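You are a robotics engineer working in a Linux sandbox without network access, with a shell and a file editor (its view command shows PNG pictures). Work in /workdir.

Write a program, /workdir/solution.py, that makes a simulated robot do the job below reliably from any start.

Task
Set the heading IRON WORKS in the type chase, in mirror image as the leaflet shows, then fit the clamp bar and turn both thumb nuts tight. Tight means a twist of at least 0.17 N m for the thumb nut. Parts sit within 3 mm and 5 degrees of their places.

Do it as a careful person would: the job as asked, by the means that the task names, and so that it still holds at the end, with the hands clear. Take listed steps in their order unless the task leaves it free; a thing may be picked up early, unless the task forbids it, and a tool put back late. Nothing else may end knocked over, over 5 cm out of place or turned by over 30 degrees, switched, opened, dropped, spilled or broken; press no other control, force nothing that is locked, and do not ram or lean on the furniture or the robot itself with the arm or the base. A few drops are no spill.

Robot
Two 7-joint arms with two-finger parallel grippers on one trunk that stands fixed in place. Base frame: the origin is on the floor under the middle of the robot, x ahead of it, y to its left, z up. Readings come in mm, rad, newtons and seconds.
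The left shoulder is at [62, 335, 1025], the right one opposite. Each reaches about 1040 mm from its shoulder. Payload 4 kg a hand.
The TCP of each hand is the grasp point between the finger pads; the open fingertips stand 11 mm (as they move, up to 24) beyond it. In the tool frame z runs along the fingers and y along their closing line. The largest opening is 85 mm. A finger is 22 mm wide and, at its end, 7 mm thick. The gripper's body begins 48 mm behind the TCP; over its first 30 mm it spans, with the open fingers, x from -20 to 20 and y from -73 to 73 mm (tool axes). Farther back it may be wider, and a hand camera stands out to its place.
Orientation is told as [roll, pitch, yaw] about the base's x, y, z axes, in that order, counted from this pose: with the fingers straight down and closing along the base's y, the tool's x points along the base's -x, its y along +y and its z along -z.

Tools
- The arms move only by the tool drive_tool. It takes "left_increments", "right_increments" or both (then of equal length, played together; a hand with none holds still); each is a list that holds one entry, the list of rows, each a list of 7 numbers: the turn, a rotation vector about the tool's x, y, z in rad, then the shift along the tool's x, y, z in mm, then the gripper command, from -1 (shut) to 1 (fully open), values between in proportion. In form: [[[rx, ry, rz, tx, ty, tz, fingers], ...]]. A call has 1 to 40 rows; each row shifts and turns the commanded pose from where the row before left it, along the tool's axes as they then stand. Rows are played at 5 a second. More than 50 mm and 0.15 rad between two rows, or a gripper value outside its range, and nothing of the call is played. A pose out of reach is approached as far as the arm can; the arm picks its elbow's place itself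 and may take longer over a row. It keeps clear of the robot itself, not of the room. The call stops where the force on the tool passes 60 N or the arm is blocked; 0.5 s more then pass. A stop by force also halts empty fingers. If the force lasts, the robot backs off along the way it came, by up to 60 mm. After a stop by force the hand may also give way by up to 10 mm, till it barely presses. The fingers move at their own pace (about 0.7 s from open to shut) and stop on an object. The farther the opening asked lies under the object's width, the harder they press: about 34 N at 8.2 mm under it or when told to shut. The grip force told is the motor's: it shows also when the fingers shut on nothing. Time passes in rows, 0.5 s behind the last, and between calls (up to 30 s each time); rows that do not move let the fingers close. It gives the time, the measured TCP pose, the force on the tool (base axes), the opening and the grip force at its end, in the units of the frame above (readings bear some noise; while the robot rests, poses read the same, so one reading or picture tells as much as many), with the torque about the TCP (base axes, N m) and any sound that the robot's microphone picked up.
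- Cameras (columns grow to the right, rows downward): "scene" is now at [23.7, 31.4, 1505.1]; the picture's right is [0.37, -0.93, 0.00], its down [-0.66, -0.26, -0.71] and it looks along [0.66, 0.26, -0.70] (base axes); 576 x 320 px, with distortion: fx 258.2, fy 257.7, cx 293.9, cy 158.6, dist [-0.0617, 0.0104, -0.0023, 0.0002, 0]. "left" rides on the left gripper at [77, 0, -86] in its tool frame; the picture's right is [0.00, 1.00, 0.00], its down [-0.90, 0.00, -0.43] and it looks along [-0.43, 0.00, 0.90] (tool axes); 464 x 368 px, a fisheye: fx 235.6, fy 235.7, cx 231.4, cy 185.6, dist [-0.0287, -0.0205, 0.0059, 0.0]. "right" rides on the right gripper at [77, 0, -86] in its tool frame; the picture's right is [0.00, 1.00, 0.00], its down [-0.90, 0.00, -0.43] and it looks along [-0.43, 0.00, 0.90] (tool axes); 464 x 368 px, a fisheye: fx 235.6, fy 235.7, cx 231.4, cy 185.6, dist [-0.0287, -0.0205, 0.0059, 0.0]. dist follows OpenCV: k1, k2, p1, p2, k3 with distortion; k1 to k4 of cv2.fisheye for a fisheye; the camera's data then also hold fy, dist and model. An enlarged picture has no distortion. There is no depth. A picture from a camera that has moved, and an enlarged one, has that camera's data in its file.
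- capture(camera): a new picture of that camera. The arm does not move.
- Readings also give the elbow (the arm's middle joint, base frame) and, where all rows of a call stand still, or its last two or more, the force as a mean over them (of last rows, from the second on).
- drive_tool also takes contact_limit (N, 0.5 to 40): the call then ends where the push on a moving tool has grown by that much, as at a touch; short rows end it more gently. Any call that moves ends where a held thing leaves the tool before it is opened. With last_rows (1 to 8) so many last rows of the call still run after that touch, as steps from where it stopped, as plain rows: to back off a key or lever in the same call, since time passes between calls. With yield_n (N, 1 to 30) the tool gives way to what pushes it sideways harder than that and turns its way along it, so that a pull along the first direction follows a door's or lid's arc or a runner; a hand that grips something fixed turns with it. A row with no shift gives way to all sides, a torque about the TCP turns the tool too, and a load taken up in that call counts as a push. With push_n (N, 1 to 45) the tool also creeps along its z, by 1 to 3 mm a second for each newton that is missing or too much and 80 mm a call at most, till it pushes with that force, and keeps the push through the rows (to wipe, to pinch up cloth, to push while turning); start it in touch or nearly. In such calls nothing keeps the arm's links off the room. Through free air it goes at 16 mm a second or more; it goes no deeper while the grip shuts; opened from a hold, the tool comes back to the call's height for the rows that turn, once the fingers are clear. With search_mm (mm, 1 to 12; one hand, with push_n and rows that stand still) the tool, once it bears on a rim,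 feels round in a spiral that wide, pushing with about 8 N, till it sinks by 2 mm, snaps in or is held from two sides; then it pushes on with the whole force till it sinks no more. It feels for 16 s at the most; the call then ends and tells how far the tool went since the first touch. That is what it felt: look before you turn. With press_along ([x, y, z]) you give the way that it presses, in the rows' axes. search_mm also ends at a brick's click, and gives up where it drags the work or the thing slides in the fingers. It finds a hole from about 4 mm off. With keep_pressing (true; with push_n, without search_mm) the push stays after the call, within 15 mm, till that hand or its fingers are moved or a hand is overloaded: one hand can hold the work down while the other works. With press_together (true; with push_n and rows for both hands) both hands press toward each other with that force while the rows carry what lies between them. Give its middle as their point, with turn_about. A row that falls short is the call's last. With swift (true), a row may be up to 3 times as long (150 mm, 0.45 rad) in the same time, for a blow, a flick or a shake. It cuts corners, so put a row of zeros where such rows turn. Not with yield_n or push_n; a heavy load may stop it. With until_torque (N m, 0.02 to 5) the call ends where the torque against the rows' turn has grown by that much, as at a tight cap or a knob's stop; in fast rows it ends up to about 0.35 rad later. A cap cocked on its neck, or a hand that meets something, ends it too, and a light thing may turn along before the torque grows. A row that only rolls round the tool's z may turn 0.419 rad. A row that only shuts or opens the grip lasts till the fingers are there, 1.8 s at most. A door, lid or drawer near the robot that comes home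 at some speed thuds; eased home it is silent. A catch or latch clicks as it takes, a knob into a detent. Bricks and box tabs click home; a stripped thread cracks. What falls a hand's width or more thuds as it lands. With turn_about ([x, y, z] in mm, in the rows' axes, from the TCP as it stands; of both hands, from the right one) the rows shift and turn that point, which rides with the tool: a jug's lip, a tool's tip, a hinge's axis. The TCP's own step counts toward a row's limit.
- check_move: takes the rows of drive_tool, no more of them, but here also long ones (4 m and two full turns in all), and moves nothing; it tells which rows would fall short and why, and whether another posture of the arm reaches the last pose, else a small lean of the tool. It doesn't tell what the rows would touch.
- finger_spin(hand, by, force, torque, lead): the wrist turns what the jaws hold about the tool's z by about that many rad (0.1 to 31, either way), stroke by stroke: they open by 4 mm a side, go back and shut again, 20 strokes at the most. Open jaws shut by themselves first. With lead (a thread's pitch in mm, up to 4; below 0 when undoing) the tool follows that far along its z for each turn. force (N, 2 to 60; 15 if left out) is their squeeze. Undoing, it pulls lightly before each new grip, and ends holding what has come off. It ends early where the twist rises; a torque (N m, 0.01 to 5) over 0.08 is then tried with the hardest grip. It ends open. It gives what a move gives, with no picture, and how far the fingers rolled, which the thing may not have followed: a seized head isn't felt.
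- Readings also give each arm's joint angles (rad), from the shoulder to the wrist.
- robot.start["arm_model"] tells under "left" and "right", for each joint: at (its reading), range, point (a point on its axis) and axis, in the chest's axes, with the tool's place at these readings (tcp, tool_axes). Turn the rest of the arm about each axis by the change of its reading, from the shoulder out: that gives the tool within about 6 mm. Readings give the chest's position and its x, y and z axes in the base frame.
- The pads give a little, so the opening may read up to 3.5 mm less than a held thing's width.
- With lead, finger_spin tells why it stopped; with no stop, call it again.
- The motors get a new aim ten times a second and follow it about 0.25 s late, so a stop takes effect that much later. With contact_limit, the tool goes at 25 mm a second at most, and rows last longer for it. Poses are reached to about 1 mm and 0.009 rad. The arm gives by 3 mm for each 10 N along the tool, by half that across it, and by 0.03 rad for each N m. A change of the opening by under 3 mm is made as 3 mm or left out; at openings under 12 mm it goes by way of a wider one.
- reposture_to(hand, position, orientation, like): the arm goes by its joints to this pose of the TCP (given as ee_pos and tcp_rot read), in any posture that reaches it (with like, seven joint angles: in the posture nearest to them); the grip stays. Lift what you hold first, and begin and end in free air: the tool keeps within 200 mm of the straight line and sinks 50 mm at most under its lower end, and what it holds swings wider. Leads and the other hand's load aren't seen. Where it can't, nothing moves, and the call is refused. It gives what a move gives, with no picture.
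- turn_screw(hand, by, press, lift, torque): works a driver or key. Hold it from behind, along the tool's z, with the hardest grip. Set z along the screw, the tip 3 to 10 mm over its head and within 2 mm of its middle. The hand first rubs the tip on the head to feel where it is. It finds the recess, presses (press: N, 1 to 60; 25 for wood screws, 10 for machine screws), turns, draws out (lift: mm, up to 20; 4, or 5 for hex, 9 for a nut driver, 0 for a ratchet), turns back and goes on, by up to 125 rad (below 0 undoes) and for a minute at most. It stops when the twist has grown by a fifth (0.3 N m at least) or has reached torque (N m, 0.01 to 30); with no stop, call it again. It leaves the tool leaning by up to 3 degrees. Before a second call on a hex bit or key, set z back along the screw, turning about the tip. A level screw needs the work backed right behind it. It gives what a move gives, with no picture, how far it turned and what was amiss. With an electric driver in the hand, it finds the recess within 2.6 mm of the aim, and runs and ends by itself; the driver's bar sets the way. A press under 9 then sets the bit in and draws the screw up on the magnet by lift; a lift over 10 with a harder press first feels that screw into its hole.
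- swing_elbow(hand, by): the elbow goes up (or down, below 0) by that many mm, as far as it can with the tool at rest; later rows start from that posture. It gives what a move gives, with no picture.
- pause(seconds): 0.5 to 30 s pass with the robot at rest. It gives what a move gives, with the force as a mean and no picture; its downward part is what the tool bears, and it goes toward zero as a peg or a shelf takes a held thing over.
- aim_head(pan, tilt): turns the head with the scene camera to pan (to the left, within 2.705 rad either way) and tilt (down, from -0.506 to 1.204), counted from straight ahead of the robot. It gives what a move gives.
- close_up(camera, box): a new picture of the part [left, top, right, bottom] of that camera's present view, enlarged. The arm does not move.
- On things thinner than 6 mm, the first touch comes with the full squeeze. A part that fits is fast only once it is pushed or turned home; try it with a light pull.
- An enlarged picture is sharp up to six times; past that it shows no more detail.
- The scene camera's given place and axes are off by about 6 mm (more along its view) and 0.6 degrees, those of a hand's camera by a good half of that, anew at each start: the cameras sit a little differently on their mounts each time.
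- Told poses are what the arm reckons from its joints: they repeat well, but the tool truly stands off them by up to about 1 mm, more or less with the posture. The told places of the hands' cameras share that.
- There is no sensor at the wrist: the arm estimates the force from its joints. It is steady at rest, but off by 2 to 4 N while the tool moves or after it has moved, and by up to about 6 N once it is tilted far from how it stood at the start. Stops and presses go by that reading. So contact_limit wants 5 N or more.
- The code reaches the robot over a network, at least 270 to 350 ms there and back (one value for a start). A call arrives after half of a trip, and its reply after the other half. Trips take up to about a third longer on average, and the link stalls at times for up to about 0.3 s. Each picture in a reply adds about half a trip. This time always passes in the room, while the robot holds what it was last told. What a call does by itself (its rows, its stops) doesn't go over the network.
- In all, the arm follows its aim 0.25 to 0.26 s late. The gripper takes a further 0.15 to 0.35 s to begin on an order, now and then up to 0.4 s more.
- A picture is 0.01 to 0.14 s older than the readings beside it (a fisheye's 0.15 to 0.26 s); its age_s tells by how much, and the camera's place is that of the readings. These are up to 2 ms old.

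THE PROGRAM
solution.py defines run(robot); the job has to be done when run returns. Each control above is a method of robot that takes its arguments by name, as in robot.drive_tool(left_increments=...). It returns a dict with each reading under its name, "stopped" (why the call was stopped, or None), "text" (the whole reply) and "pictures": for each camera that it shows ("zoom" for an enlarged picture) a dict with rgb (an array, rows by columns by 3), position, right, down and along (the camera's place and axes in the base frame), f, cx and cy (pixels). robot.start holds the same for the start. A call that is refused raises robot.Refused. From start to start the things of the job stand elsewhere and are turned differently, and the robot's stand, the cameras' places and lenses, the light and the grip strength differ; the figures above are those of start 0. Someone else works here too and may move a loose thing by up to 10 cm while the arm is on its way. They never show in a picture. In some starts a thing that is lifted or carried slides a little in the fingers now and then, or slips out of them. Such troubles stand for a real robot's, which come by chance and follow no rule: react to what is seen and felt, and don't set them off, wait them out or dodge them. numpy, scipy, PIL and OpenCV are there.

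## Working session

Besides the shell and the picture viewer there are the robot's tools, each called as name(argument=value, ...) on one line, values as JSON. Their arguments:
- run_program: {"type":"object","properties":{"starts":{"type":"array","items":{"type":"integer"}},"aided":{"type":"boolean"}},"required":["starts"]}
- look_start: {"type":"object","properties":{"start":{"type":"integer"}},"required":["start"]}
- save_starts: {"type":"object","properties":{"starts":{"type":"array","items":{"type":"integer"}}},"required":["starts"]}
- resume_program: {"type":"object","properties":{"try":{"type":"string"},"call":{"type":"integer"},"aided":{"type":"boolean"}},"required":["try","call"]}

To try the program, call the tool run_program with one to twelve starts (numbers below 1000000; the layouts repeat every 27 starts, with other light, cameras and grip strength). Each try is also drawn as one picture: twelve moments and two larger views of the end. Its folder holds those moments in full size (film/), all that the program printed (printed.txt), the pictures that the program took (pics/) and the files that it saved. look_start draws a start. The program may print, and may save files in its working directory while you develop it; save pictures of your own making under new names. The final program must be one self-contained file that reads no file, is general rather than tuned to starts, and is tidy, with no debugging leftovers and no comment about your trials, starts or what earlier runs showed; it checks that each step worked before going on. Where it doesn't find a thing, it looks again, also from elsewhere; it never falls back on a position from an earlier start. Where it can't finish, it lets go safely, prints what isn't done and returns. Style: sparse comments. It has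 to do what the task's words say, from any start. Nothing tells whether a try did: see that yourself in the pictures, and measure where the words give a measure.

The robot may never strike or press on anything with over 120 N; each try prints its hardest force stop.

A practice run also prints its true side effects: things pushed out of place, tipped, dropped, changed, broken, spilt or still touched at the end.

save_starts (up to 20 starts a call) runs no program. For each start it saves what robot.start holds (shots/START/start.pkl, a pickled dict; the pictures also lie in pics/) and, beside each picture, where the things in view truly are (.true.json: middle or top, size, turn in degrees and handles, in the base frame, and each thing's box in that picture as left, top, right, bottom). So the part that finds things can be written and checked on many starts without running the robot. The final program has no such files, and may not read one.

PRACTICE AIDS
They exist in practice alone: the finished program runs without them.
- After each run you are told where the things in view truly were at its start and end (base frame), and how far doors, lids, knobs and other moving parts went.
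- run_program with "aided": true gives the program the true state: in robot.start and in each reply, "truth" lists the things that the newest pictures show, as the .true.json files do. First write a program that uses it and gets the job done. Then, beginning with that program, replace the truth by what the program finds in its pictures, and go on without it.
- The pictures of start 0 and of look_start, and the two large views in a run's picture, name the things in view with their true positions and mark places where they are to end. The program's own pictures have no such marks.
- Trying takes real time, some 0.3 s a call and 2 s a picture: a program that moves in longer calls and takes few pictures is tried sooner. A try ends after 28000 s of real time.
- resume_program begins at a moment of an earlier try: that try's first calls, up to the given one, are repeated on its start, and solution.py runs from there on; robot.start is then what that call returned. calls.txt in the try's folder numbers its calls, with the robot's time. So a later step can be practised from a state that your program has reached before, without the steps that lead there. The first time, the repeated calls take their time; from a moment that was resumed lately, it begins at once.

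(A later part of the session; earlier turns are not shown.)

```bash
cd /workdir; cat src/a_geom.py src/d_job.py
```

```text
"""Sets IRON WORKS in the type chase, fits the clamp bar and tightens both thumb nuts."""
import functools
import itertools
import re

import cv2
import numpy as np
from numpy.lib.stride_tricks import sliding_window_view
from numpy.linalg import inv, norm
from scipy import ndimage, sparse

PI = np.pi
EX, EY, EZ = np.eye(3)
AXES = [EX, EY, EZ, -EX, -EY, -EZ]


# ---------------------------------------------------------------- poses (4 x 4, mm)

def rotation(vector):
    return cv2.Rodrigues(np.array(vector, float))[0]


def rotation_vector(matrix):
    return cv2.Rodrigues(np.array(matrix[:3, :3], float))[0].ravel()


def frame(position=(0, 0, 0), turn=(0, 0, 0)):
    pose = np.eye(4)
    pose[:3, :3] = rotation(turn)
    pose[:3, 3] = position
    return pose


def flat(x=0.0, y=0.0, z=0.0, yaw=0.0):
    return frame((x, y, z), (0, 0, yaw))


def nudge(v):
    """A small motion: a shift in mm, then a turn in hundredths of a radian."""
    return frame(v[:3], np.asarray(v[3:6]) / 100)


def shifted(pose, offset):
    return frame(offset) @ pose


def raised(pose, height):
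    return shifted(pose, (0, 0, height))


def apply(pose, points):
    return np.asarray(points, float) @ pose[:3, :3].T + pose[:3, 3]


def righting(direction):
    """The shortest turn that makes a direction point up."""
    axis = np.cross(direction, EZ)
    return frame(turn=(axis / norm(axis) if norm(axis) > 1e-6 else EX) * np.arctan2(norm(axis), direction[2]))


def yaw_of(pose):
    return np.arctan2(pose[1, 0], pose[0, 0])


def tilt_of(pose):
    return np.arccos(np.clip(pose[2, 2], -1, 1))


def wrap(angle, period=2 * PI):
    return (angle + period / 2) % period - period / 2


def apart(a, b):
    return norm(a[:2, 3] - b[:2, 3])


def corners(box):
    return np.array(list(itertools.product(*zip(*box))), float)


def box_distance(points, box):
    return norm(np.maximum(0, np.maximum(np.subtract(box[0], points), points - np.array(box[1]))), axis=-1)


# ---------------------------------------------------------------- the parts

# Chase frame: on the table under its middle, x toward the end wall, y toward the first line.
FLOOR, RAIL_TOP, WALL, RAIL_END = 10.0, 20.0, 86.0, -40.4
RAIL_IN, RAIL_OUT, LINE_Y = 7.4, 37.6, 22.5
STUD_X, STUD_Y, STUD_TOP, PITCH = -74.0, 30.0, 30.0, 1.25
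HOLE_X = -8.0
LINES = ((LINE_Y, ("spacer", "I", "R", "O", "N", "spacer")), (-LINE_Y, ("W", "O", "R", "K", "S")))
WIDTHS = dict(I=13, R=22, O=26, N=28, W=36, K=24, S=20, E=18, M=32)
BODY, RELIEF = 20.0, 3.0
EITHER, BOTH, OUTLINE = 0, 1, 2


def arc(x, y, a, b, start, end, grow=0.0, power=2.0):
    t = np.radians(np.linspace(start, end, int(abs(end - start) / 12) + 2))
    c, s = (np.sign(v) * abs(v) ** (2 / power) for v in (np.cos(t), np.sin(t)))
    normal = np.stack([b * np.cos(t), a * np.sin(t)], 1)
    return list(np.stack([x + a * c, y + b * s], 1) + grow * normal / norm(normal, axis=1)[:, None])


def glyph_outlines():
    """The mirrored letters from above: outer contours anticlockwise, counters clockwise."""
    def half_turned(points):
        return points + [(-x, -y) for x, y in points]

    def mirrored(points):
        return points + [(-x, y) for x, y in points[::-1]]

    spine = arc(0, 5.4, 6.3, 5.4, -90, 160, 2.2) + arc(0, 5.4, 6.3, 5.4, 160, -90, -2.2)[:-1]
    return dict(
        I=[half_turned([(2.2, -13), (2.2, 13)])],
        R=[[(5.1, -13), (9.5, -13), (9.5, 13)] + arc(-1.1, 5, 8, 8, 90, 248)
           + [(-9.5, -13), (-4.4, -13), (0.8, -3), (5.1, -3)],
           [(5.1, 8.6), (5.1, 1.4)] + arc(-1.1, 5, 3.6, 3.6, 270, 90)],
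        O=[arc(0, 0, 11.5, 13, 0, 360, power=2.5)[1:], arc(0, 0, 7.1, 8.6, 360, 0, power=2.9)[1:]],
        N=[half_turned([(-12.5, -13), (-7.4, -13), (8.1, 6.6), (8.1, -13), (12.5, -13)])],
        W=[mirrored([(0.01, 4.9), (4.9, -13), (9.6, -13), (16.3, 13), (11.7, 13), (7.2, -4.3), (2.3, 13)])],
        K=[[(6.1, -13), (10.5, -13), (10.5, 13), (6.1, 13), (6.1, 2.1), (-3.9, 13), (-9.8, 13), (-0.2, 1.3),
            (-10.1, -13), (-4.6, -13), (3, -2.3), (6.1, -5.3)]],
        S=[half_turned(spine)],
        E=[[(-7.5, -13), (7.5, -13), (7.5, 13), (-7.5, 13), (-7.5, 8.6), (3.1, 8.6), (3.1, 2.2), (-5.3, 2.2),
            (-5.3, -2.2), (3.1, -2.2), (3.1, -8.6), (-7.5, -8.6)]],
        M=[mirrored([(2, -13), (10.1, 5.1), (10.1, -13), (14.5, -13), (14.5, 13), (8.8, 13), (0.01, -6.4)])])


class Shape:
    """Edge samples of a rigid part, each with the normals of the two faces that meet there."""

    def __init__(self, size, period=2 * PI):
        self.size = np.array(size, float)
        self.period = period
        self.box = (self.size * [-0.5, -0.5, 0], self.size * [0.5, 0.5, 1])
        self.solids = []
        self.samples = np.zeros((0, 14))

    def edge(self, a, b, face1, face2, rule=EITHER, weight=1.0, step=2.0):
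        a, b = np.array(a, float), np.array(b, float)
        length = norm(b - a)
        n = max(1, round(length / step))
        if length > 0.3:
            rest = [*(b - a) / length, *face1, *face2, rule, weight]
            self.samples = np.vstack([self.samples] + [[*(a + (b - a) * (i + 0.5) / n), *rest] for i in range(n)])

    def prism(self, contour, bottom, top, rule=EITHER, weight=1.0, step=2.0):
        for a, b in zip(contour, np.roll(contour, -1, 0)):
            side = np.array([b[1] - a[1], a[0] - b[0], 0]) / max(norm(np.subtract(a, b)), 1e-6)
            if top is not None:
                self.edge((*a, top), (*b, top), EZ, side, rule, weight, step)
            if bottom is not None:
                self.edge((*a, bottom), (*b, bottom), side, side, BOTH, weight, step)

    def cuboid(self, low, high, weight=1.0, step=2.0):
        ends = np.array([low, high], float)
        for k, i, j in itertools.product(range(3), (0, 1), (0, 1)):
            u, v = (k + 1) % 3, (k + 2) % 3
            line = ends.copy()
            line[:, u], line[:, v] = ends[i, u], ends[j, v]
            self.edge(*line, np.eye(3)[u] * (2 * i - 1), np.eye(3)[v] * (2 * j - 1), EITHER, weight, step)
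        self.solids.append((low, high))


def chase_shape():
    chase = Shape((200, 110, RAIL_TOP))
    top, lip, plate = RAIL_TOP, RAIL_TOP - 1.7, FLOOR - 1.6

    def edge(*args):
        chase.edge(*args, step=3.0)

    for s in (1, -1):
        edge((-100, 55 * s, 0), (100, 55 * s, 0), s * EY, s * EY, BOTH)
        edge((-100, 54.9 * s, plate), (RAIL_END, 54.9 * s, plate), EZ, s * EY)
        edge((RAIL_END, 54.9 * s, top), (100, 54.9 * s, top), EZ, s * EY)
        for y, side in ((RAIL_IN, s), (RAIL_OUT, -s)):
            slope = (EZ + side * EY) / np.sqrt(2)
            edge((RAIL_END, s * y, lip), (WALL, s * y, lip), slope, side * EY)
            edge((RAIL_END, s * y - 1.7 * side, top), (WALL, s * y - 1.7 * side, top), EZ, slope, EITHER, 0.3)
        for y0, y1 in ((0, 5.5), (40, 54)):
            edge((RAIL_END, s * y0, top), (RAIL_END, s * y1, top), EZ, -EX)
            edge((RAIL_END, s * y0, plate), (RAIL_END, s * y1, plate), EZ, -EX, BOTH, 0.5)
        edge((WALL - 0.5, s * 9, lip), (WALL - 0.5, s * 36, lip), (EZ - EX) / np.sqrt(2), -EX)
        edge((WALL + 1.4, s * 9, top), (WALL + 1.4, s * 36, top), EZ, (EZ - EX) / np.sqrt(2), EITHER, 0.5)
        edge((100 * s, -55, 0), (100 * s, 55, 0), s * EX, s * EX, BOTH)
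        chase.prism(arc(STUD_X, s * STUD_Y, 3, 3, 0, 360)[::2], None, STUD_TOP, EITHER, 0.3)
        chase.solids += [((RAIL_END, s * 46.4 - 8.6, 0), (100, s * 46.4 + 8.6, lip)),
                         ((STUD_X - 4, s * STUD_Y - 4, 0), (STUD_X + 4, s * STUD_Y + 4, STUD_TOP))]
    edge((-99.7, -55, plate), (-99.7, 55, plate), EZ, -EX)
    edge((99.9, -55, top), (99.9, 55, top), EZ, EX)
    chase.solids += [((-100, -55, 0), (100, 55, plate)), ((WALL, -55, 0), (100, 55, lip)),
                     ((RAIL_END, -RAIL_IN, 0), (100, RAIL_IN, lip))]
    return chase


def make_shapes():
    shapes = dict(chase=chase_shape(), spacer=Shape((19.5, 30, 19), PI), bar=Shape((46, 100, 10)),
                  nut=Shape((24, 24, 12), PI / 18))
    for letter, contours in GLYPHS.items():
        half = WIDTHS[letter] / 2
        block = shapes[letter] = Shape((2 * half, 30, BODY), PI if letter in "IONS" else 2 * PI)
        block.cuboid((0.1 - half, -14.9, 0), (half - 0.1, 14.9, BODY), 0.25)
        for contour in contours:
            block.prism(np.array(contour), BODY, BODY + RELIEF, OUTLINE, step=1.5)
    shapes["spacer"].cuboid((-9.6, -14.8, 0), (9.6, 14.8, 19), step=1.5)
    bar, nut = shapes["bar"], shapes["nut"]
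    bar.cuboid((-23, -50, 0), (23, 50, 10), step=3.0)
    bar.edge((19.8, -50, 10), (19.8, 50, 10), EZ, EZ, step=3.0)
    for s in (1, -1):
        bar.prism(arc(HOLE_X, s * STUD_Y, 4.7, 4.7, 360, 0), None, 10, weight=1.5)
    nut.prism(arc(0, 0, 11.1, 11.1, 0, 360), None, 12)
    nut.prism(arc(0, 0, 4.15, 4.15, 360, 0), None, 12)
    nut.prism(arc(0, 0, 11.6, 11.6, 0, 360), 0.7, None, weight=0.5)
    nut.solids.append(((-9, -9, 0), (9, 9, 12)))
    return shapes


GLYPHS = glyph_outlines()
SHAPES = make_shapes()


def height_of(kind):
    return STUD_TOP if kind == "chase" else SHAPES[kind].size[2] + RELIEF * (kind in GLYPHS)


def bounds(kind):
    low, high = SHAPES[kind].box
    return low, np.array([high[0], high[1], height_of(kind)])


def centre_of(kind):
    return flat(z=SHAPES[kind].size[2] / 2)


def lowest(kind, pose):
    return apply(pose, corners(bounds(kind)))[:, 2].min()


class Part:
    def __init__(self, kind, pose, score=1.0):
        self.kind, self.pose, self.score = kind, pose, score
        self.shape = SHAPES[kind]

    @property
    def centre(self):
        return (self.pose @ centre_of(self.kind))[:3, 3]

    @property
    def upright(self):
        return tilt_of(self.pose) < 0.05

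    @property
    def solid(self):
        return self.pose, bounds(self.kind)


def face_up(pose):
    """The axis of a pose that points most nearly up."""
    return max(AXES, key=lambda axis: pose[2, :3] @ axis)


def swapped(part, tolerance):
    """The poses in which a part would fill about the same space."""
    size, middle = part.shape.size, centre_of(part.kind)
    turns = [flat(yaw=quarter * PI / 2) @ righting(up) for up in AXES for quarter in range(4)]
    return [part.pose @ middle @ turn @ inv(middle) for turn in turns
            if norm(abs(turn[:3, :3] @ size) - size) < tolerance]


def laid_flat(kind, pose, levels):
    """The pose of a part that lies nearly flat, laid on the nearest of some levels; else None."""
    up, centre = pose[:3, :3] @ face_up(pose), (pose @ centre_of(kind))[:3, 3]
    pose = frame(centre) @ righting(up) @ frame(-centre) @ pose
    lift = min(levels - lowest(kind, pose), key=abs)
    return raised(pose, lift) if up[2] > 0.95 and abs(lift) < 5 else None


# ---------------------------------------------------------------- the hand

# Hand frame: at the TCP, z toward the wrist, y along the closing line, the camera on the side of -x.
TOOL_AXES = np.array([-1.0, 1.0, -1.0])
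MOUNT = np.array([[0, 0.90283, 0.43, -77], [1, 0, 0, 0], [0, 0.43, -0.90283, 86.5], [0, 0, 0, 1.0]])
OPEN = 85.0


def fingertip(opening):
    """How far the fingertips stand beyond the TCP."""
    return np.sqrt(57.0 ** 2 - (opening / 2 - 5.3) ** 2) - 32.4


def both_sides(box):
    (x0, y0, z0), (x1, y1, z1) = box
    return [box, ((x0, -y1, z0), (x1, -y0, z1))]


def gripper_boxes(opening):
    y, z = opening / 2, -fingertip(opening)
    return (both_sides(((-11, y, z), (11, y + 7, z + 37)))
            + both_sides(((-7.5, y + 7, z + 6.5), (7.5, y + 13.5, z + 45)))
            + both_sides(((-18, min(y, 17), z + 39), (18, y + 40, 70))) + [((-20, -73, 48), (20, 73, 75))])


@functools.cache
def hand_points(opening):
    """Points on the undersides of the fingers, the gripper's body, the camera and the wrist."""
    boxes = gripper_boxes(opening) + [((-103, -25, 74), (55, 25, 120))]
    boxes += [((-45, -45, z), (45, 45, z + 80)) for z in (150, 230)]
    return np.array([(x, y, low[2]) for low, high in boxes for x in np.linspace(low[0], high[0], 7)
                     for y in np.linspace(low[1], high[1], 3 if high[1] - low[1] < 10 else 6)])


def pad_shape(opening):
    """The light side faces of the finger pads."""
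    pads = Shape((1, 1, 1))
    y, z = opening / 2, -fingertip(opening)
    for s in (1, -1):
        for d in (1.6, 6.8):
            pads.edge((-11, s * (y + d), z + 5), (-11, s * (y + d), z + 34), -EX, -EX)
        for d in (1.8, 36.0):
            pads.edge((-11, s * (y + 2.3), z + d), (-11, s * (y + 6.1), z + d), -EX, -EX, step=0.6)
    return pads


# ---------------------------------------------------------------- the steps

class Step:
    def __init__(self, kind, place, name):
        self.kind, self.place, self.name = kind, place, name


def leaflet_lines():
    lines = []
    for number, (y, kinds) in enumerate(LINES, 1):
        widths = [SHAPES[kind].size[0] for kind in kinds]
        lines.append([Step(kind, flat(WALL - end + width / 2, y, FLOOR), f"{kind} in line {number}")
                      for kind, width, end in zip(kinds, widths, np.cumsum(widths))])
    return lines


TYPE_LINES = leaflet_lines()
BAR = Step("bar", flat(STUD_X - HOLE_X, 0, FLOOR), "clamp bar")
NUTS = [Step("nut", flat(STUD_X, s * STUD_Y, FLOOR + 10), f"thumb nut {n}") for n, s in ((1, 1), (2, -1))]
STEPS = [*TYPE_LINES[0], *TYPE_LINES[1], BAR, *NUTS]
NEEDED = {step.kind for step in STEPS}
WORKSPACE = [np.array([690.0, y, 740.0]) for y in (620, 420, 220, 20, -180)]
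CARRY, HOVER = 45.0, 60.0
TWISTS = (0.3,) * 6 + (0.25, 0.22, 0.2, 0.2)


def chase_with(steps):
    """The shape of the chase with the parts of these steps in it."""
    forme = Shape(SHAPES["chase"].size)
    forme.samples, forme.solids = SHAPES["chase"].samples, list(SHAPES["chase"].solids)
    for step in steps:
        shape, at = SHAPES[step.kind], step.place[:3, 3]
        samples = shape.samples[::2] + np.pad(at, (0, 11))
        samples[:, 13] *= 0.6
        forme.samples = np.vstack([forme.samples, samples])
        forme.solids += [(at + low, at + high) for low, high in shape.solids]
    return forme


# ---------------------------------------------------------------- looking about

class Scene:
    """What is known of the things on the table, and the ways to look at them."""

    def __init__(self, robot):
        self.robot = robot
        self.left, self.right = Arm(robot, "left"), Arm(robot, "right")
        self.level = WORKSPACE[0][2]
        self.active = self.chase = self.table = self.firm_ground = self.held = None
        self.loose, self.done = [], set()
        self.setbacks = 0

    @property
    def todo(self):
        return [step for step in STEPS if step not in self.done]

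    def lacks(self, kind):
        return sum(part.kind == kind for part in self.loose) < sum(step.kind == kind for step in self.todo)

    def fitted(self, but=None):
        return [(self.chase @ step.place, bounds(step.kind)) for step in STEPS if step in self.done - {but}]

    def chase_boxes(self):
        return [(self.chase, box) for box in SHAPES["chase"].solids]

    def obstacles(self, but=None):
        return [part.solid for part in self.loose if part is not but] + self.chase_boxes() + self.fitted()

    def spot(self, pose, height=0.0):
        return np.array([*pose[:2, 3], self.level + height])

    def on_table(self, part):
        return part.upright and abs(part.pose[2, 3] - self.level) < 3

    def on_chase(self, part):
        return not box_distance(apply(inv(self.chase), part.centre) * [1, 1, 0], SHAPES["chase"].box) > 4

    def use(self, arm):
        if self.active is not arm:
            self.park(self.right if arm is self.left else self.left)
            self.active = arm
        if arm is self.right and not arm.lens.any():
            arm.lens = lens_by_pads([self.look_at_pads(arm, gap) for gap in (40, OPEN)])

    def rise(self, arm, height=CARRY + 5):
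        lift = self.level + height - apply(arm.aim, hand_points(round(arm.opening)))[:, 2].min()
        if lift > 0:
            arm.move(arm.drawn_in(raised(arm.aim, lift + 3)), settle=0)

    def room(self, hand, opening=OPEN):
        return self.table.room_at(apply(hand, hand_points(round(opening)))).min() if self.table else np.inf

    def clear_way(self, arm, *targets):
        """The targets, with a detour if the hand would swing into what stands at the back of the table."""
        def least_room(way):
            return min(self.room(pose, arm.gap) for pose in arm.path(way, 40, 0.3))

        start, *rest = targets
        ways = [[start, shifted(start, -back * EX), *[shifted(pose, -back * EX) for pose in rest], rest[-1]]
                for back in (40, 80, 120)]
        enough = min(3, self.room(start, arm.gap), self.room(rest[-1], arm.gap)) - 1
        return next((way for way in [targets] + ways if least_room(way) > enough), ways[-1])

    def go(self, arm, pose, gap=OPEN):
        self.use(arm)
        self.rise(arm)
        if not self.held:
            arm.gap = gap
        arm.move(*self.clear_way(arm, arm.aim, arm.drawn_in(pose))[1:])

    def park(self, arm):
        self.rise(arm)
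        point = arm.shoulder + [330, 0.5 * arm.shoulder[1], 35]
        up = arm.drawn_in(raised(arm.aim, np.clip(point[2] - arm.aim[2, 3], 0, 100)))
        arm.move(*self.clear_way(arm, up, flat(*point, arm.bearing(point) + PI)))

    def face(self, point, distance, twist=0.0, lean=0.0, gap=OPEN):
        """Aims the left hand's camera at a point; after a setback, from a slightly different side."""
        pose = self.left.viewpoint(point, distance, twist + 0.2 * np.sin(2.4 * self.setbacks), lean)
        self.go(self.left, shifted(pose, EX * min(0, self.room(pose) - 10)), gap)

    def look_at_pads(self, arm, gap):
        arm.fingers(gap)
        half = arm.opening / 2 + 14
        return arm.look(apply(arm.pose, corners(((-11, -half, -32), (11, half, 32)))))

    def look_from_sides(self, point, angle):
        for twist, lean in ((0.0, 0.0), (2.0, 0.0), (-2.0, 0.0)):
            self.face(point, 230, twist, lean)
            yield self.left.look_round(point, angle)

    def sweep(self, turn):
        twist, shift = ((0.0, (0, 0, 0)), (0.7, (-50, 60, 0)), (-0.7, (30, -60, 0)))[turn % 3]
        for point in WORKSPACE:
            point = np.array([*point[:2], self.level]) + shift
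            self.face(point, 400, twist, 0.44)
            yield self.left.look_round(point, 0.53)

    def aim_of(self, view):
        eye, axis = view.camera[:3, 3], view.camera[:3, 2]
        return flat(*(eye + axis * (self.level - eye[2]) / axis[2]))

    def survey(self):
        views = list(self.sweep(self.setbacks))
        self.level = table_level(views, WORKSPACE)
        found = [part for view in views for part in find(view, "chase", self.aim_of(view), 250, spread=UNKNOWN_HEIGHT)]
        if not found or not self.learn_camera(max(found, key=lambda part: part.score).pose):
            raise Trouble("the chase was not found")
        self.table = Table(views, flat(*WORKSPACE[2][:2], self.level), self.chase)
        for view in views:
            self.note(view, self.aim_of(view), 270)
        spots = [part.centre for part in self.loose] + list(apply(self.chase, corners(bounds("chase"))))
        self.firm_ground = cv2.convexHull(np.float32(spots)[:, :2].copy())
        for step in STEPS:
            if self.lacks(step.kind):
                self.seek(step.kind)

    def learn_camera(self, chase):
        arm, pads, views = self.left, [], []
        for twist, distance, gap in ((2.0, 230, OPEN), (0.0, 290, 40), (-2.0, 230, OPEN)):
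            self.face(apply(chase, (0, 0, 15)), distance, twist, gap=gap)
            views.append(arm.look(apply(chase, 1.15 * corners(bounds("chase")))))
            if twist >= 0:
                pads.append(self.look_at_pads(arm, gap))
        fits = [calibrate(pads, views, flat(*chase[:3, 3], yaw_of(chase) + turn)) for turn in (0, PI)]
        quality, arm.lens, self.chase = max(fits, key=lambda fit: fit[0])
        self.level = self.chase[2, 3]
        return quality > 0.62

    def note(self, view, around, radius):
        """Updates the parts that stand on the table from a picture, and returns those seen in it."""
        cover = [(self.chase, SHAPES["chase"].box)] + self.fitted()
        cover += [part.solid for part in self.loose if not self.on_table(part)]
        seen = distinct([part for sort in ("letter", "spacer", "nut", "bar")
                         for part in find(view, sort, around, radius, cover, self.table) if part.score > 0.55])
        for part in seen:
            part.pose = flat(*self.spot(part.pose), yaw_of(part.pose))
        self.loose = distinct(self.loose + seen)
        return seen

    def track_chase(self, views, cover=()):
        """Updates the chase's pose from pictures; tells whether it is still about where it was."""
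        forme = chase_with([step for step in STEPS if step in self.done])
        cover = [part.solid for part in self.loose if apart(part.pose, self.chase) < 170] + list(cover)
        spread = (5, 5, 0.12, 0.02, 0.02, 10)
        near = refine(views, forme, self.chase, spread, cover, REACHES[2:])
        shifts = np.arange(-9, 10) * 0.8
        grid = guesses(shifts, shifts, yaw=shifts[3:-3])
        far = refine(views, forme, self.chase, spread, cover, (1, 1, 0.7, 0.6), grid=grid)
        pose, quality = far if far[1] > near[1] + 0.03 else near
        if quality > 0.45:
            self.chase = flat(*pose[:2, 3], np.clip(pose[2, 3], self.level - 1, self.level + 1), yaw_of(pose))
        return quality > 0.45

    def find_chase(self):
        point = self.spot(self.chase)
        for twist in (0.0, 1.2, -1.2):
            self.face(point, 380, twist, 0.44)
            view = self.left.look_round(point, 0.55)
            for part in find(view, "chase", flat(*point), 170):
                before = self.chase
                self.chase = flat(*part.pose[:3, 3], yaw_of(before) + wrap(yaw_of(part.pose) - yaw_of(before), PI))
                if self.track_chase([view]):
                    return self.note(view, flat(*point), 250)
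                self.chase = before
        raise Trouble("the chase is not to be seen")

    def seek(self, kind, near=None):
        """Looks for a part: round where it was, standing or fallen, else all over the table."""
        if near is not None:
            for twist in (0.0, 1.3):
                self.face(self.spot(near), 300, twist, 0.44)
                self.note(self.left.look_round(self.spot(near), 0.52), flat(*self.spot(near)), 190)
                if not self.lacks(kind):
                    return self.make_sure(kind, near)
            for place in [near] + [shifted(near, 105 * axis) for axis in (EX, EY, -EX, -EY)]:
                if (place is near or self.table.margin(place[:3, 3])) and self.locate(kind, place, 75):
                    return
        for view in self.sweep(self.setbacks + 1):
            self.note(view, self.aim_of(view), 270)
            for offset in (0 * EX, 140 * EX, -140 * EX, 140 * EY, -140 * EY):
                tile = shifted(self.aim_of(view), offset)
                self.note(self.left.look_round(tile[:3, 3], 0.35), tile, 105)
            if not self.lacks(kind):
                return
        raise Trouble(f"a {kind} is missing")

    def make_sure(self, kind, near):
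        """In a single picture, a fallen part can pass for a standing one."""
        for part in sorted((p for p in self.loose if p.kind == kind), key=lambda p: apart(p.pose, near))[:1]:
            if part.score < 0.78 and self.on_table(part):
                self.loose.remove(part)
                if not self.locate(kind, part.pose, 35):
                    self.loose.append(part)

    def locate(self, kind, near, radius):
        """Looks from three sides for a part that may lie in any pose; tells whether it was found."""
        point = self.spot(near)
        views = list(self.look_from_sides(point + 15 * EZ, np.arctan((radius + 35) / 230)))
        if apart(near, self.chase) < 170 and not self.track_chase(views):
            self.find_chase()
        solids = [part.solid for part in self.loose if part.score > 0.7 or part.kind == kind]
        solids = [solid for solid in solids + self.chase_boxes() + self.fitted() if apart(solid[0], near) < 240]
        for part in find_fallen(views, kind, point, radius, solids)[:1]:
            if part.score > 0.5:
                if kind in ("spacer", "nut"):
                    part.pose = max(swapped(part, 1), key=lambda pose: pose[2, 2])
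                if tilt_of(part.pose) < 0.12 and abs(part.pose[2, 3] - self.level) < 4:
                    part.pose = flat(*self.spot(part.pose), yaw_of(part.pose))
                self.loose = [other for other in self.loose if not overlap(other, part)] + [part]
                return True
        return False

    def recheck(self, part, grasp):
        """Looks at a part from just above its grasp; tells whether it is still there."""
        arm = grasp.arm
        self.go(arm, raised(part.pose @ grasp.grip, HOVER), grasp.width + grasp.spare)
        view = arm.look_round(part.centre, 0.5)
        self.loose.remove(part)
        if not self.on_table(part):
            pose, quality = refine([view], part.shape, part.pose, (2, 2, 0.1, 0.1, 0.1, 0.1), self.obstacles(),
                                   middle=flat(*part.centre))
            if quality > 0.25:
                part.pose = pose
                self.loose.append(part)
            return quality > 0.25
        for other in self.note(view, part.pose, 65):
            if other.kind == part.kind and apart(other.pose, part.pose) < 20 and other in self.loose:
                turn = wrap(yaw_of(other.pose) - yaw_of(part.pose), part.shape.period)
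                part.pose, part.score = flat(*other.pose[:3, 3], yaw_of(part.pose) + turn), other.score
                self.loose[self.loose.index(other)] = part
                return True
        return False

    def measure(self, step, views, slid=8.0):
        """The part at a step's place, if it is there. A block may have slid away from the end wall by so much."""
        place = self.chase @ step.place
        cover = self.chase_boxes() + self.fitted(step) * (slid < 10)
        if step.kind == "nut":
            spread, starts = (0.1, 0.1, 6, 0.1, 0.1, 0.1), guesses(z=range(0, 12, 2))
        elif step.kind == "bar":
            spread, starts = (1, 1, 0.1, 0.1, 0.1, 1), guesses()
        else:
            xs = np.arange(2, -slid, -2)
            if step.kind in GLYPHS:
                xs = max(xs, key=lambda x: sum(ink_levels(view, step.kind, place @ flat(x))[1] for view in views))
                xs = (xs - 1, xs, xs + 1)
            spread, starts = (slid, 1, 0.1, 0.1, 0.1, 2), guesses(xs)
        part = Part(step.kind, *refine(views, SHAPES[step.kind], place, spread, cover, starts=starts))
        return part if part.score > 0.38 else None

    def offset(self, step, part):
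        return (inv(self.chase @ step.place) @ part.pose)[:3, 3]
```

```bash
cd /workdir; cat src/f_job.py src/c_arm.py
```

```text
# ---------------------------------------------------------------- the job

class Job(Handler):
    def __init__(self, robot):
        super().__init__(robot)
        self.drawn = np.zeros(3)

    def run(self):
        for _ in range(5 * len(STEPS)):
            if not self.todo or self.setbacks > 9:
                break
            step = self.todo[0]
            try:
                if self.table is None:
                    self.survey()
                self.put_right()
                if step is self.todo[0]:
                    self.fit(step)
                    self.done.add(step)
                    self.setbacks = 0
                    self.disturbed = self.todo[:1] == [BAR]
            except (Trouble, self.robot.Refused) as trouble:
                print(f"{step.name}: {trouble}; trying again")
                self.setbacks += 1
            except DeadEnd as trouble:
                print(f"{step.name}: {trouble}")
                break

    def finish(self):
        """Lets go, checks the whole work once more and takes the hands away."""
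        for action in (self.empty_hand, self.put_chase_back, self.inspect, lambda: self.park(self.active or self.left)):
            try:
                action()
            except (Trouble, self.robot.Refused) as trouble:
                print(trouble)
        print("Not done: " + ", ".join(step.name for step in self.todo) if self.todo else "All is set and tight.")

    def inspect(self):
        if self.done:
            views = self.look_over_chase()
            for step in set(self.done):
                part = self.measure(step, views)
                if part is None or norm(self.offset(step, part)) > 3:
                    self.done.remove(step)

    # ------------------------------------------------------------ putting things right

    def empty_hand(self):
        if self.held:
            pose = self.free_place(self.held, self.grasp, face_up(self.held.pose))
            if pose is None:
                raise Trouble("there is no room to put it down")
            self.put_down(pose)

    def put_right(self):
        """Deals with whatever is held, lost or astray in the chase."""
        self.empty_hand()
        for _ in range(2 * len(STEPS)):
            self.find_lost()
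            strays = [part for part in self.loose if self.on_chase(part)]
            if strays:
                self.shift(max(strays, key=lambda part: 5 * part.centre[2] - apply(inv(self.chase), part.centre)[0]))
                self.disturbed = True
            elif self.disturbed:
                self.take_stock()
            else:
                return

    def look_over_chase(self):
        for _ in range(2):
            views = list(itertools.islice(self.look_from_sides(self.spot(self.chase, 20), 0.5), 2))
            if self.track_chase(views):
                return views
            self.find_chase()
        raise Trouble("the chase is not to be seen")

    def take_stock(self):
        """Checks the type that is set; closes gaps in it, and takes back the steps of what has left its channel."""
        views = self.look_over_chase()
        self.disturbed = False
        for line in TYPE_LINES if BAR not in self.done else ():
            line = [step for step in line if step in self.done]
            parts = [self.measure(step, views) or self.measure(step, views, 70) for step in line]
            if None in parts:
                for step, part in list(zip(line, parts))[parts.index(None):]:
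                    self.done.remove(step)
                    if part:
                        self.loose.append(part)
                    else:
                        self.lose(Part(step.kind, self.chase @ step.place))
            elif parts:
                self.close_gap(line[-1], parts[-1])

    # ------------------------------------------------------------ bringing the chase within reach

    def chase_in_reach(self, chase, margin=0.0):
        away = chase[:3, 3] - self.left.shoulder
        chase = shifted(chase, margin * away * [1, 1, 0] / norm(away[:2]))
        return all(self.fitting_grips(step, chase)[1] for step in self.todo)

    def draw_chase_near(self):
        arm = self.left
        toward = arm.bearing(self.chase[:3, 3]) + PI
        plans = []
        for angle in toward + np.arange(-4, 5) / 5:
            ways = (d * np.array([np.cos(angle), np.sin(angle), 0]) for d in range(10, 200, 4))
            way = next((w for w in ways if self.chase_in_reach(shifted(self.chase, w), 8)), None)
            if way is not None:
                swept = [(shifted(self.chase, t * way), SHAPES["chase"].box) for t in (0.3, 0.65, 1)]
                blockers = [part for part in self.loose if any(
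                    box_distance(apply(inv(pose), part.centre), box) < norm(part.shape.size[:2]) / 2 + 8
                    for pose, box in swept)]
                cost = norm(way) + sum(4 if part.kind in NEEDED else 500 for part in blockers)
                plans.append((cost, way, swept, blockers))
        if not plans:
            raise Trouble("the chase cannot be brought within reach")
        _, way, swept, blockers = min(plans, key=lambda plan: plan[0])
        if blockers:
            return self.shift(blockers[0], keep_off=swept)
        options = [(abs(x) / 20 + abs(y) / 15 + 10 * abs(lean), arm,
                    pinch(width, x, y, FLOOR + 2 + 11 * abs(lean), yaw, lean), width)
                   for y, width in ((0, 14.5), (46.3, 17.4), (-46.3, 17.4)) for x in range(-25, 70, 15)
                   for yaw in (0, PI) for lean in (0, 0.2, -0.2, 0.4, -0.4)]
        options += [(8 + 10 * abs(lean), arm, pinch(14, WALL + 7, y, FLOOR + 2 + 11 * abs(lean), yaw, lean), 14)
                    for y in (LINE_Y, -LINE_Y) for yaw in (PI / 2, -PI / 2) for lean in (0, 0.2, -0.2)]
        obstacles = [part.solid for part in self.loose] + self.fitted()
        for grasp in self.workable(Part("chase", self.chase), options, obstacles, 40):
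            end = shifted(self.chase @ grasp.grip, way)
            if arm.slack(end) > 0 and self.clearance(end, grasp.width + 8, obstacles) > 1:
                return self.drag_chase(grasp, way)
        raise Trouble("the chase cannot be gripped")

    def drag_chase(self, grasp, way):
        arm = grasp.arm
        self.go(arm, raised(self.chase @ grasp.grip, HOVER), grasp.width + 10)
        if not self.track_chase([arm.look_round(self.spot(self.chase), 0.6)]):
            return self.find_chase()
        hand = self.chase @ grasp.grip
        arm.move(raised(hand, 22), settle=1)
        self.disturbed = True
        if arm.drive(hand, contact_limit=8) and arm.pose[2, 3] > hand[2, 3] + 2:
            raise Trouble("the fingers met something over the chase")
        arm.fingers(0)
        if abs(arm.opening - grasp.width) < 3:
            arm.drive(shifted(hand, way * (1 + 2 / norm(way))), shifted(hand, way), step=6.0)
            way = (arm.pose[:3, 3] - hand[:3, 3]) * [1, 1, 0]
            self.chase, self.drawn = shifted(self.chase, way), self.drawn + way
        arm.fingers(grasp.width + 8)
        self.go(arm, raised(arm.aim, HOVER + 20), grasp.width + 8)
        if not self.track_chase([arm.look_round(self.spot(self.chase), 0.6)]):
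            self.find_chase()
        self.disturbed = False

    def put_chase_back(self):
        """Pushes the finished chase back, along its own axes, to near where it stood."""
        arm = self.left
        for k in (0, 1) if not self.todo else ():
            length = self.drawn @ self.chase[:3, k]
            if abs(length) > 25:
                out = np.sign(length) * self.chase[:3, k]
                tips = shifted(self.chase @ flat(z=4, yaw=k * PI / 2), (SHAPES["chase"].size[k] / 2 + 21) * out)
                hand = self.shut_hand_at(tips, 50)
                if not arm.drive(hand, contact_limit=8):
                    arm.drive(shifted(hand, -abs(length) * out), contact_limit=40, step=2.0)
                    self.chase = shifted(self.chase, min(0, (arm.pose - hand)[:3, 3] @ out + 10) * out)
                    arm.move(shifted(arm.pose, 8 * out))
                self.look_over_chase()

    # ------------------------------------------------------------ fitting

    def fit(self, step):
        for _ in range(12):
            if self.chase_in_reach(self.chase, 0 if self.done else 5):
                break
            self.draw_chase_near()
            self.find_lost()
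        self.take(step)
        seen = self.inspect_hold()
        self.carry(self.chase @ step.place)
        self.line_up(seen)
        self.disturbed = True
        dict(bar=self.fit_bar, nut=self.fit_nut).get(step.kind, self.fit_block)(step)

    def look_at_hold(self):
        part = self.held
        return self.left.look(apply(part.pose, corners(np.add(bounds(part.kind), [[-7], [7]]))))

    def pose_in_hand(self, view, pose, spread=(3, 0.4, 3, 0.3, 10, 0.5), **how):
        """The held part's pose in the hand's frame by a picture, starting from such a pose, and how well it fits."""
        middle = view.hand @ flat(z=5 - fingertip(self.grasp.width))
        pose, quality = refine([view], self.held.shape, view.hand @ pose, spread, middle=middle, **how)
        return inv(view.hand) @ pose, quality

    def inspect_hold(self):
        """While the part still stands, learns where along the pads it sits, and how it looks there."""
        view = self.look_at_hold()
        expected = inv(view.hand) @ self.held.pose
        standing, _ = self.pose_in_hand(view, expected, (2, 0.4, 0.05, 0.1, 0.1, 0.5), starts=guesses((-2, 0, 2)))
        seen, quality = self.pose_in_hand(view, standing, starts=guesses(z=(0, -1.5)))
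        if quality < 0.35:
            self.lose(self.release(self.grasp.spare))
            raise Trouble("the fingers hold something else than was expected")
        self.grasp.grip = self.grasp.grip @ flat(x=(expected - standing)[0, 3])
        return seen

    def line_up(self, seen):
        """Allows for any slide of the held part, and checks the chase under it."""
        arm, part, grasp = self.left, self.held, self.grasp
        view = self.look_at_hold()
        same = self.pose_in_hand(view, seen, starts=guesses())
        other = self.pose_in_hand(view, seen, starts=guesses((-3, 0, 3), z=(1, -2, -5), pitch=(-12, 0, 12)))
        now, quality = other if other[1] > same[1] + 0.04 else same
        slide = now @ inv(seen)
        tips = np.array([0, 0, 5 - fingertip(grasp.width)])
        shift, turn = apply(slide, tips) - tips, rotation_vector(slide)[1]
        if quality > 0.35 and (norm(shift) > 1.8 or abs(turn) > 0.07):
            grasp.grip = grasp.grip @ inv(frame(tips + shift * [1, 0, 1], (0, turn, 0)) @ frame(-tips))
            part.pose = arm.pose @ inv(grasp.grip)
        if quality < 0.35 or abs(shift[0]) > 3 or abs(shift[2]) > 5 or abs(turn) > 0.2:
            raise Trouble("it has slid in the fingers")
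        if not self.track_chase([arm.look_round(apply(arm.pose, (-15, 0, -60)), 0.62)], [part.solid]):
            self.disturbed = True
            self.find_chase()
            raise Trouble("the chase is not where it was")

    def at(self, step, x=0.0, y=0.0, z=0.0):
        return self.chase @ flat(x, y, z) @ step.place

    def height(self, step):
        return self.offset(step, self.held)[2]

    def check(self, step):
        """Lifts the hand off the part just fitted, and measures that part."""
        arm, place = self.left, self.at(step)
        arm.move(raised(arm.aim, 35))
        views = [arm.look_round(apply(place, (0, 0, 12)), 0.55)]
        self.track_chase(views, [(place, bounds(step.kind))])
        part = self.measure(step, views) or self.measure(step, self.look_over_chase())
        if part is None:
            self.done.discard(step)
            self.lose(Part(step.kind, place))
            raise Trouble("it is not seen in its place")
        return part

    def fit_block(self, step):
        # Pressing down bends the arm outward, so a block goes in more easily from the robot's side.
        inward = -np.sign(self.chase[:2, 1] @ self.left.wrist(self.chase)[:2])
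        for x, y in ((-3, 0.4 * inward), (-4.5, 1.4 * inward), (-6, -inward)):
            self.bear(self.at(step, x, y, 26), settle=1)
            self.left.arrived()
            self.bear(self.at(step, x, y, 13), contact_limit=8, settle=0)
            if self.height(step) < 17:
                self.bear(self.at(step, x, y, 0.4), contact_limit=22)
            if self.height(step) < 3.5:
                break
        else:
            raise Trouble("it did not go into the channel")
        self.push_along(3 - self.offset(step, self.held)[0], 9)
        self.release(4.0)
        self.close_gap(step, self.check(step))

    def push_along(self, distance, force):
        arm = self.left
        way = distance * self.chase[:3, 0]
        arm.drive(shifted(arm.aim, way), contact_limit=force, step=max(1.0, abs(distance) / 25))

    def shut_hand_at(self, tips, height):
        """Takes the shut fingers to above a pose of their tips, and returns the hand's pose down there."""
        arm = self.left
        hands = [tips @ flat(z=fingertip(0), yaw=yaw) for yaw in (0, PI)]
        hand = max(hands, key=lambda hand: min(self.slack(arm, hand, height), self.room(hand, 0)))
        self.go(arm, raised(hand, height), 0)
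        return hand

    def close_gap(self, step, part):
        """Pushes a line of type up to the end wall by its last block."""
        arm = self.left
        for _ in range(2):
            gap = -self.offset(step, part)[0]
            if gap < 1.5:
                return
            hand = self.shut_hand_at(self.at(step, -gap - part.shape.size[0] / 2 - 13.5, z=5), 45)
            arm.drive(hand, contact_limit=8)
            if arm.pose[2, 3] < hand[2, 3] + 8:
                self.push_along(gap + 5, 14)
                arm.drive(shifted(arm.pose, -2 * self.chase[:3, 0]), settle=0)
            arm.move(raised(arm.aim, 25), settle=0)
            arm.gap = 34.0
            part = self.check(step)

    def fit_bar(self, step):
        arm = self.left
        self.bear(self.at(step, -0.3, z=24), settle=1)
        arm.arrived()
        self.bear(self.at(step, -0.3, z=14.3), contact_limit=8)
        if self.height(step) > 17.5:
            self.bear(push_n=9, search_mm=3)
            arm.aim = arm.pose
        if self.height(step) > 17.5:
            raise Trouble("it did not go over the studs")
        self.release(6.0)
        hand = self.shut_hand_at(self.at(step) @ flat(HOLE_X, 0, 10, PI / 2), 35)
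        arm.drive(raised(hand, -3), contact_limit=15)
        seated = arm.pose[2, 3] < hand[2, 3] + 2
        arm.move(raised(arm.aim, 20), settle=0)
        arm.gap = OPEN
        if not seated:
            self.lose(Part(step.kind, self.at(step)))
            raise Trouble("it does not sit flat")
        self.check(step)

    def fit_nut(self, step):
        self.bear(self.at(step, z=14), settle=1)
        self.left.arrived()
        self.bear(self.at(step, z=5), contact_limit=6, step=2.0)
        self.held = None
        for _ in range(3):
            tight = self.run_down(step)
            if self.offset(step, self.check(step))[2] < 1.5 and tight:
                return
            self.span_nut(step)
        raise DeadEnd("it does not run down tight")

    def span_nut(self, step):
        """Sets the open fingers round a nut, high enough to stay off the bar while they follow it down."""
        arm = self.left
        arm.move(flat(*self.at(step, z=6 + fingertip(24))[:3, 3], split(arm.aim)[0]))

    def run_down(self, step):
        """Turns a nut until it has twice withstood the twist, which eases off if the fingers keep slipping."""
        stops = 0
        for torque in TWISTS:
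            stops += self.left.spin(torque) >= TWISTS[-1]
            if stops == 2:
                return True
            self.span_nut(step)
        return False


def run(robot):
    job = Job(robot)
    job.run()
    job.finish()
# ---------------------------------------------------------------- the arms

SHOULDERS = dict(left=np.array([62.0, 335, 1025]), right=np.array([62.0, -335, 1025]))
UPPER_ARM, FOREARM, WRIST, STRETCH = 421.0, 314.0, 309.5, 722.0


class Trouble(Exception):
    """Something went wrong that another try may mend."""


class DeadEnd(Exception):
    """Something went wrong for good."""


def split(pose):
    """A hand's pose as its heading and its lean about its own level axes."""
    yaw = np.arctan2(pose[1, 0] - pose[0, 1], pose[0, 0] + pose[1, 1])
    return yaw, rotation_vector(flat(yaw=-yaw) @ pose)


def joined(position, yaw, lean=(0, 0, 0)):
    return flat(*position, yaw) @ frame(turn=lean)


def along(start, end, pose):
    """The pose on the straight way from start to end that is nearest to a pose."""
    way = end[:3, 3] - start[:3, 3]
    return shifted(end, way * (way @ (pose[:3, 3] - end[:3, 3])) / (way @ way + 1e-9))


class Arm:
    """One arm. Its poses are those of the hand frame, as the hand's camera tells them."""

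    def __init__(self, robot, side):
        self.robot, self.side, self.shoulder = robot, side, SHOULDERS[side]
        self.optics = robot.start["pictures"][side]
        self.lens, self.offset = np.zeros(6), np.zeros(3)
        self.read(robot.start)
        self.aim, self.gap = self.pose, min(self.opening, OPEN)

    def read(self, reply):
        self.reply = reply
        roll, pitch, yaw = reply[self.side + "_tcp_rot"]
        self.told = (flat(*reply[self.side + "_ee_pos"], yaw) @ frame(turn=(0, pitch, 0)) @ frame(turn=(roll, 0, 0)))
        self.opening = reply[self.side + "_opening"]
        self.squeeze = reply[self.side + "_finger_force"]
        self.force = np.array(reply[self.side + "_ft_force"])
        self.roll = reply[self.side + "_joint angles"][6]
        return reply["stopped"]

    @property
    def pose(self):
        return shifted(self.told, self.offset)

    def wrist(self, pose):
        return apply(pose, (0, 0, WRIST)) - self.shoulder

    def bearing(self, point):
        return np.arctan2(point[1] - self.shoulder[1], point[0] - self.shoulder[0])

    def twist(self, pose):
        """About how far the last joint stands from the middle of its range."""
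        return wrap(split(pose)[0] - self.bearing(pose[:3, 3]) + PI)

    def slack(self, pose):
        """Positive where the arm reaches a pose with some room in every joint."""
        wrist = self.wrist(pose)
        distance = norm(wrist)
        cosine = (FOREARM ** 2 + distance ** 2 - UPPER_ARM ** 2) / (2 * FOREARM * distance)
        dip = np.arccos(np.clip(cosine, -1, 1)) - np.arcsin(wrist[2] / distance)
        bend = np.arctan2(pose[2, 2], -pose[:2, 2] @ wrist[:2] / norm(wrist[:2])) - dip
        return min(STRETCH - distance, 100 * (bend - 0.35), 100 * (PI - 0.45 - abs(self.twist(pose))))

    def drawn_in(self, pose):
        wrist = self.wrist(pose)
        level = np.sqrt((STRETCH + 5) ** 2 - wrist[2] ** 2)
        return shifted(pose, -wrist * [1, 1, 0] * max(0, 1 - level / norm(wrist[:2])))

    def path(self, targets, step, turn):
        """The poses on the way through the targets, turning the way that the last joint has room for."""
        poses = [self.aim]
        sign = -1 if self.side == "left" else 1
        twist = sign * self.roll + wrap(self.twist(self.aim) - sign * self.roll)
        for target in targets:
            (yaw, lean), (_, end_lean) = split(poses[-1]), split(target)
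            start, way = poses[-1][:3, 3], target[:3, 3] - poses[-1][:3, 3]
            swing = self.twist(target) - twist + self.bearing(target[:3, 3]) - self.bearing(start)
            twist = self.twist(target)
            n = int(max(norm(way) / step, (abs(swing) + norm(end_lean - lean)) / turn)) + 1
            poses += [self.drawn_in(joined(start + t * way, yaw + t * swing, lean + t * (end_lean - lean)))
                      for t in np.arange(1, n) / n] + [target]
        return poses

    def drive(self, *targets, step=36.0, turn=0.14, settle=2, **options):
        """Returns why the arm stopped short, or None."""
        changes = [inv(a) @ b for a, b in itertools.pairwise(self.path(targets, step, turn))] + [np.eye(4)] * settle
        rows = [[*rotation_vector(c) * TOOL_AXES, *c[:3, 3] * TOOL_AXES, 2 * self.gap / OPEN - 1] for c in changes]
        for i in range(0, len(rows), 40):
            increments = {self.side + "_increments": [np.array(rows[i:i + 40]).tolist()]}
            stopped = self.read(self.robot.drive_tool(**increments, **options))
            if stopped:
                on_line = targets and "row's line" in stopped
                self.aim = along(self.aim, targets[0], self.pose) if on_line else self.pose
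                return stopped
        self.aim = targets[-1] if targets else self.aim

    def arrived(self):
        """After a move through free air: evens out the aim with the reading, and tells whether they agree."""
        miss = inv(self.aim) @ self.pose
        shift, turn = miss[:3, 3], rotation_vector(miss)
        self.aim = self.aim @ frame(0.25 * shift, 0.25 * turn) if norm(shift) < 3 and norm(turn) < 0.03 else self.pose
        return norm(shift) < 8 and norm(turn) < 0.08

    def move(self, *targets, **options):
        """A move through free air, which has to arrive."""
        stopped = self.drive(*targets, **options)
        if stopped or not self.arrived():
            raise Trouble(f"the {self.side} arm did not get where it was sent ({stopped or 'out of reach'})")

    def fingers(self, gap):
        self.gap = float(np.clip(gap, 0, OPEN))
        self.drive(settle=1)

    def spin(self, torque):
        """Turns what the fingers span down its thread; returns the twist at which that ended, if any."""
        stopped = self.read(self.robot.finger_spin(hand=self.side, by=25, force=20, torque=torque, lead=PITCH)) or ""
        self.aim, self.gap = self.pose, self.opening
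        told = re.search(r"([\d.]+) N m", stopped)
        return torque if "torque asked" in stopped else float(told[1]) if told else 0.0

    def look(self, points):
        """An enlarged picture that shows these points."""
        q = apply(inv(self.pose @ MOUNT), points)
        radius = norm(q[:, :2], axis=1) + 1e-6
        angle = np.minimum(np.arctan2(radius, q[:, 2]), 0.8)
        angle *= np.polyval([*self.optics["dist"][::-1], 1], angle ** 2)
        uv = q[:, :2] * (angle / radius * self.optics["f"])[:, None] + [self.optics["cx"], self.optics["cy"]]
        box = np.clip([uv.min(0), uv.max(0) + 1], 0, np.array(self.optics["rgb"].shape[1::-1]) - 1)
        view = View(self.robot.close_up(camera=self.side, box=[int(v) for v in box.ravel()])["pictures"]["zoom"], self)
        offset = view.hand[:3, 3] - self.told[:3, 3]
        self.aim, self.offset = shifted(self.aim, offset - self.offset), offset
        return view

    def look_round(self, point, angle):
        """An enlarged picture that spans this angle to each side of a point."""
        camera = self.pose @ MOUNT
        reach = np.tan(angle) * norm(point - camera[:3, 3])
        return self.look([point + s * reach * camera[:3, k] for k in (0, 1) for s in (1, -1)])

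    def viewpoint(self, point, distance, twist=0.0, lean=0.0):
        """A pose with the camera aimed at a point, leaning toward the shoulder as far as the reach needs."""
        bearing = self.bearing(point)
        upright = flat(yaw=bearing + PI + twist)
        upright[:3, 3] = -apply(upright @ MOUNT, (0, 0, distance))
        poses = [frame(point, a * np.array([np.sin(bearing), -np.cos(bearing), 0])) @ upright
                 for a in np.arange(lean, 1.0, 0.03)]
        return next((p for p in poses if norm(self.wrist(p)) < STRETCH - 15), self.drawn_in(poses[-1]))
```

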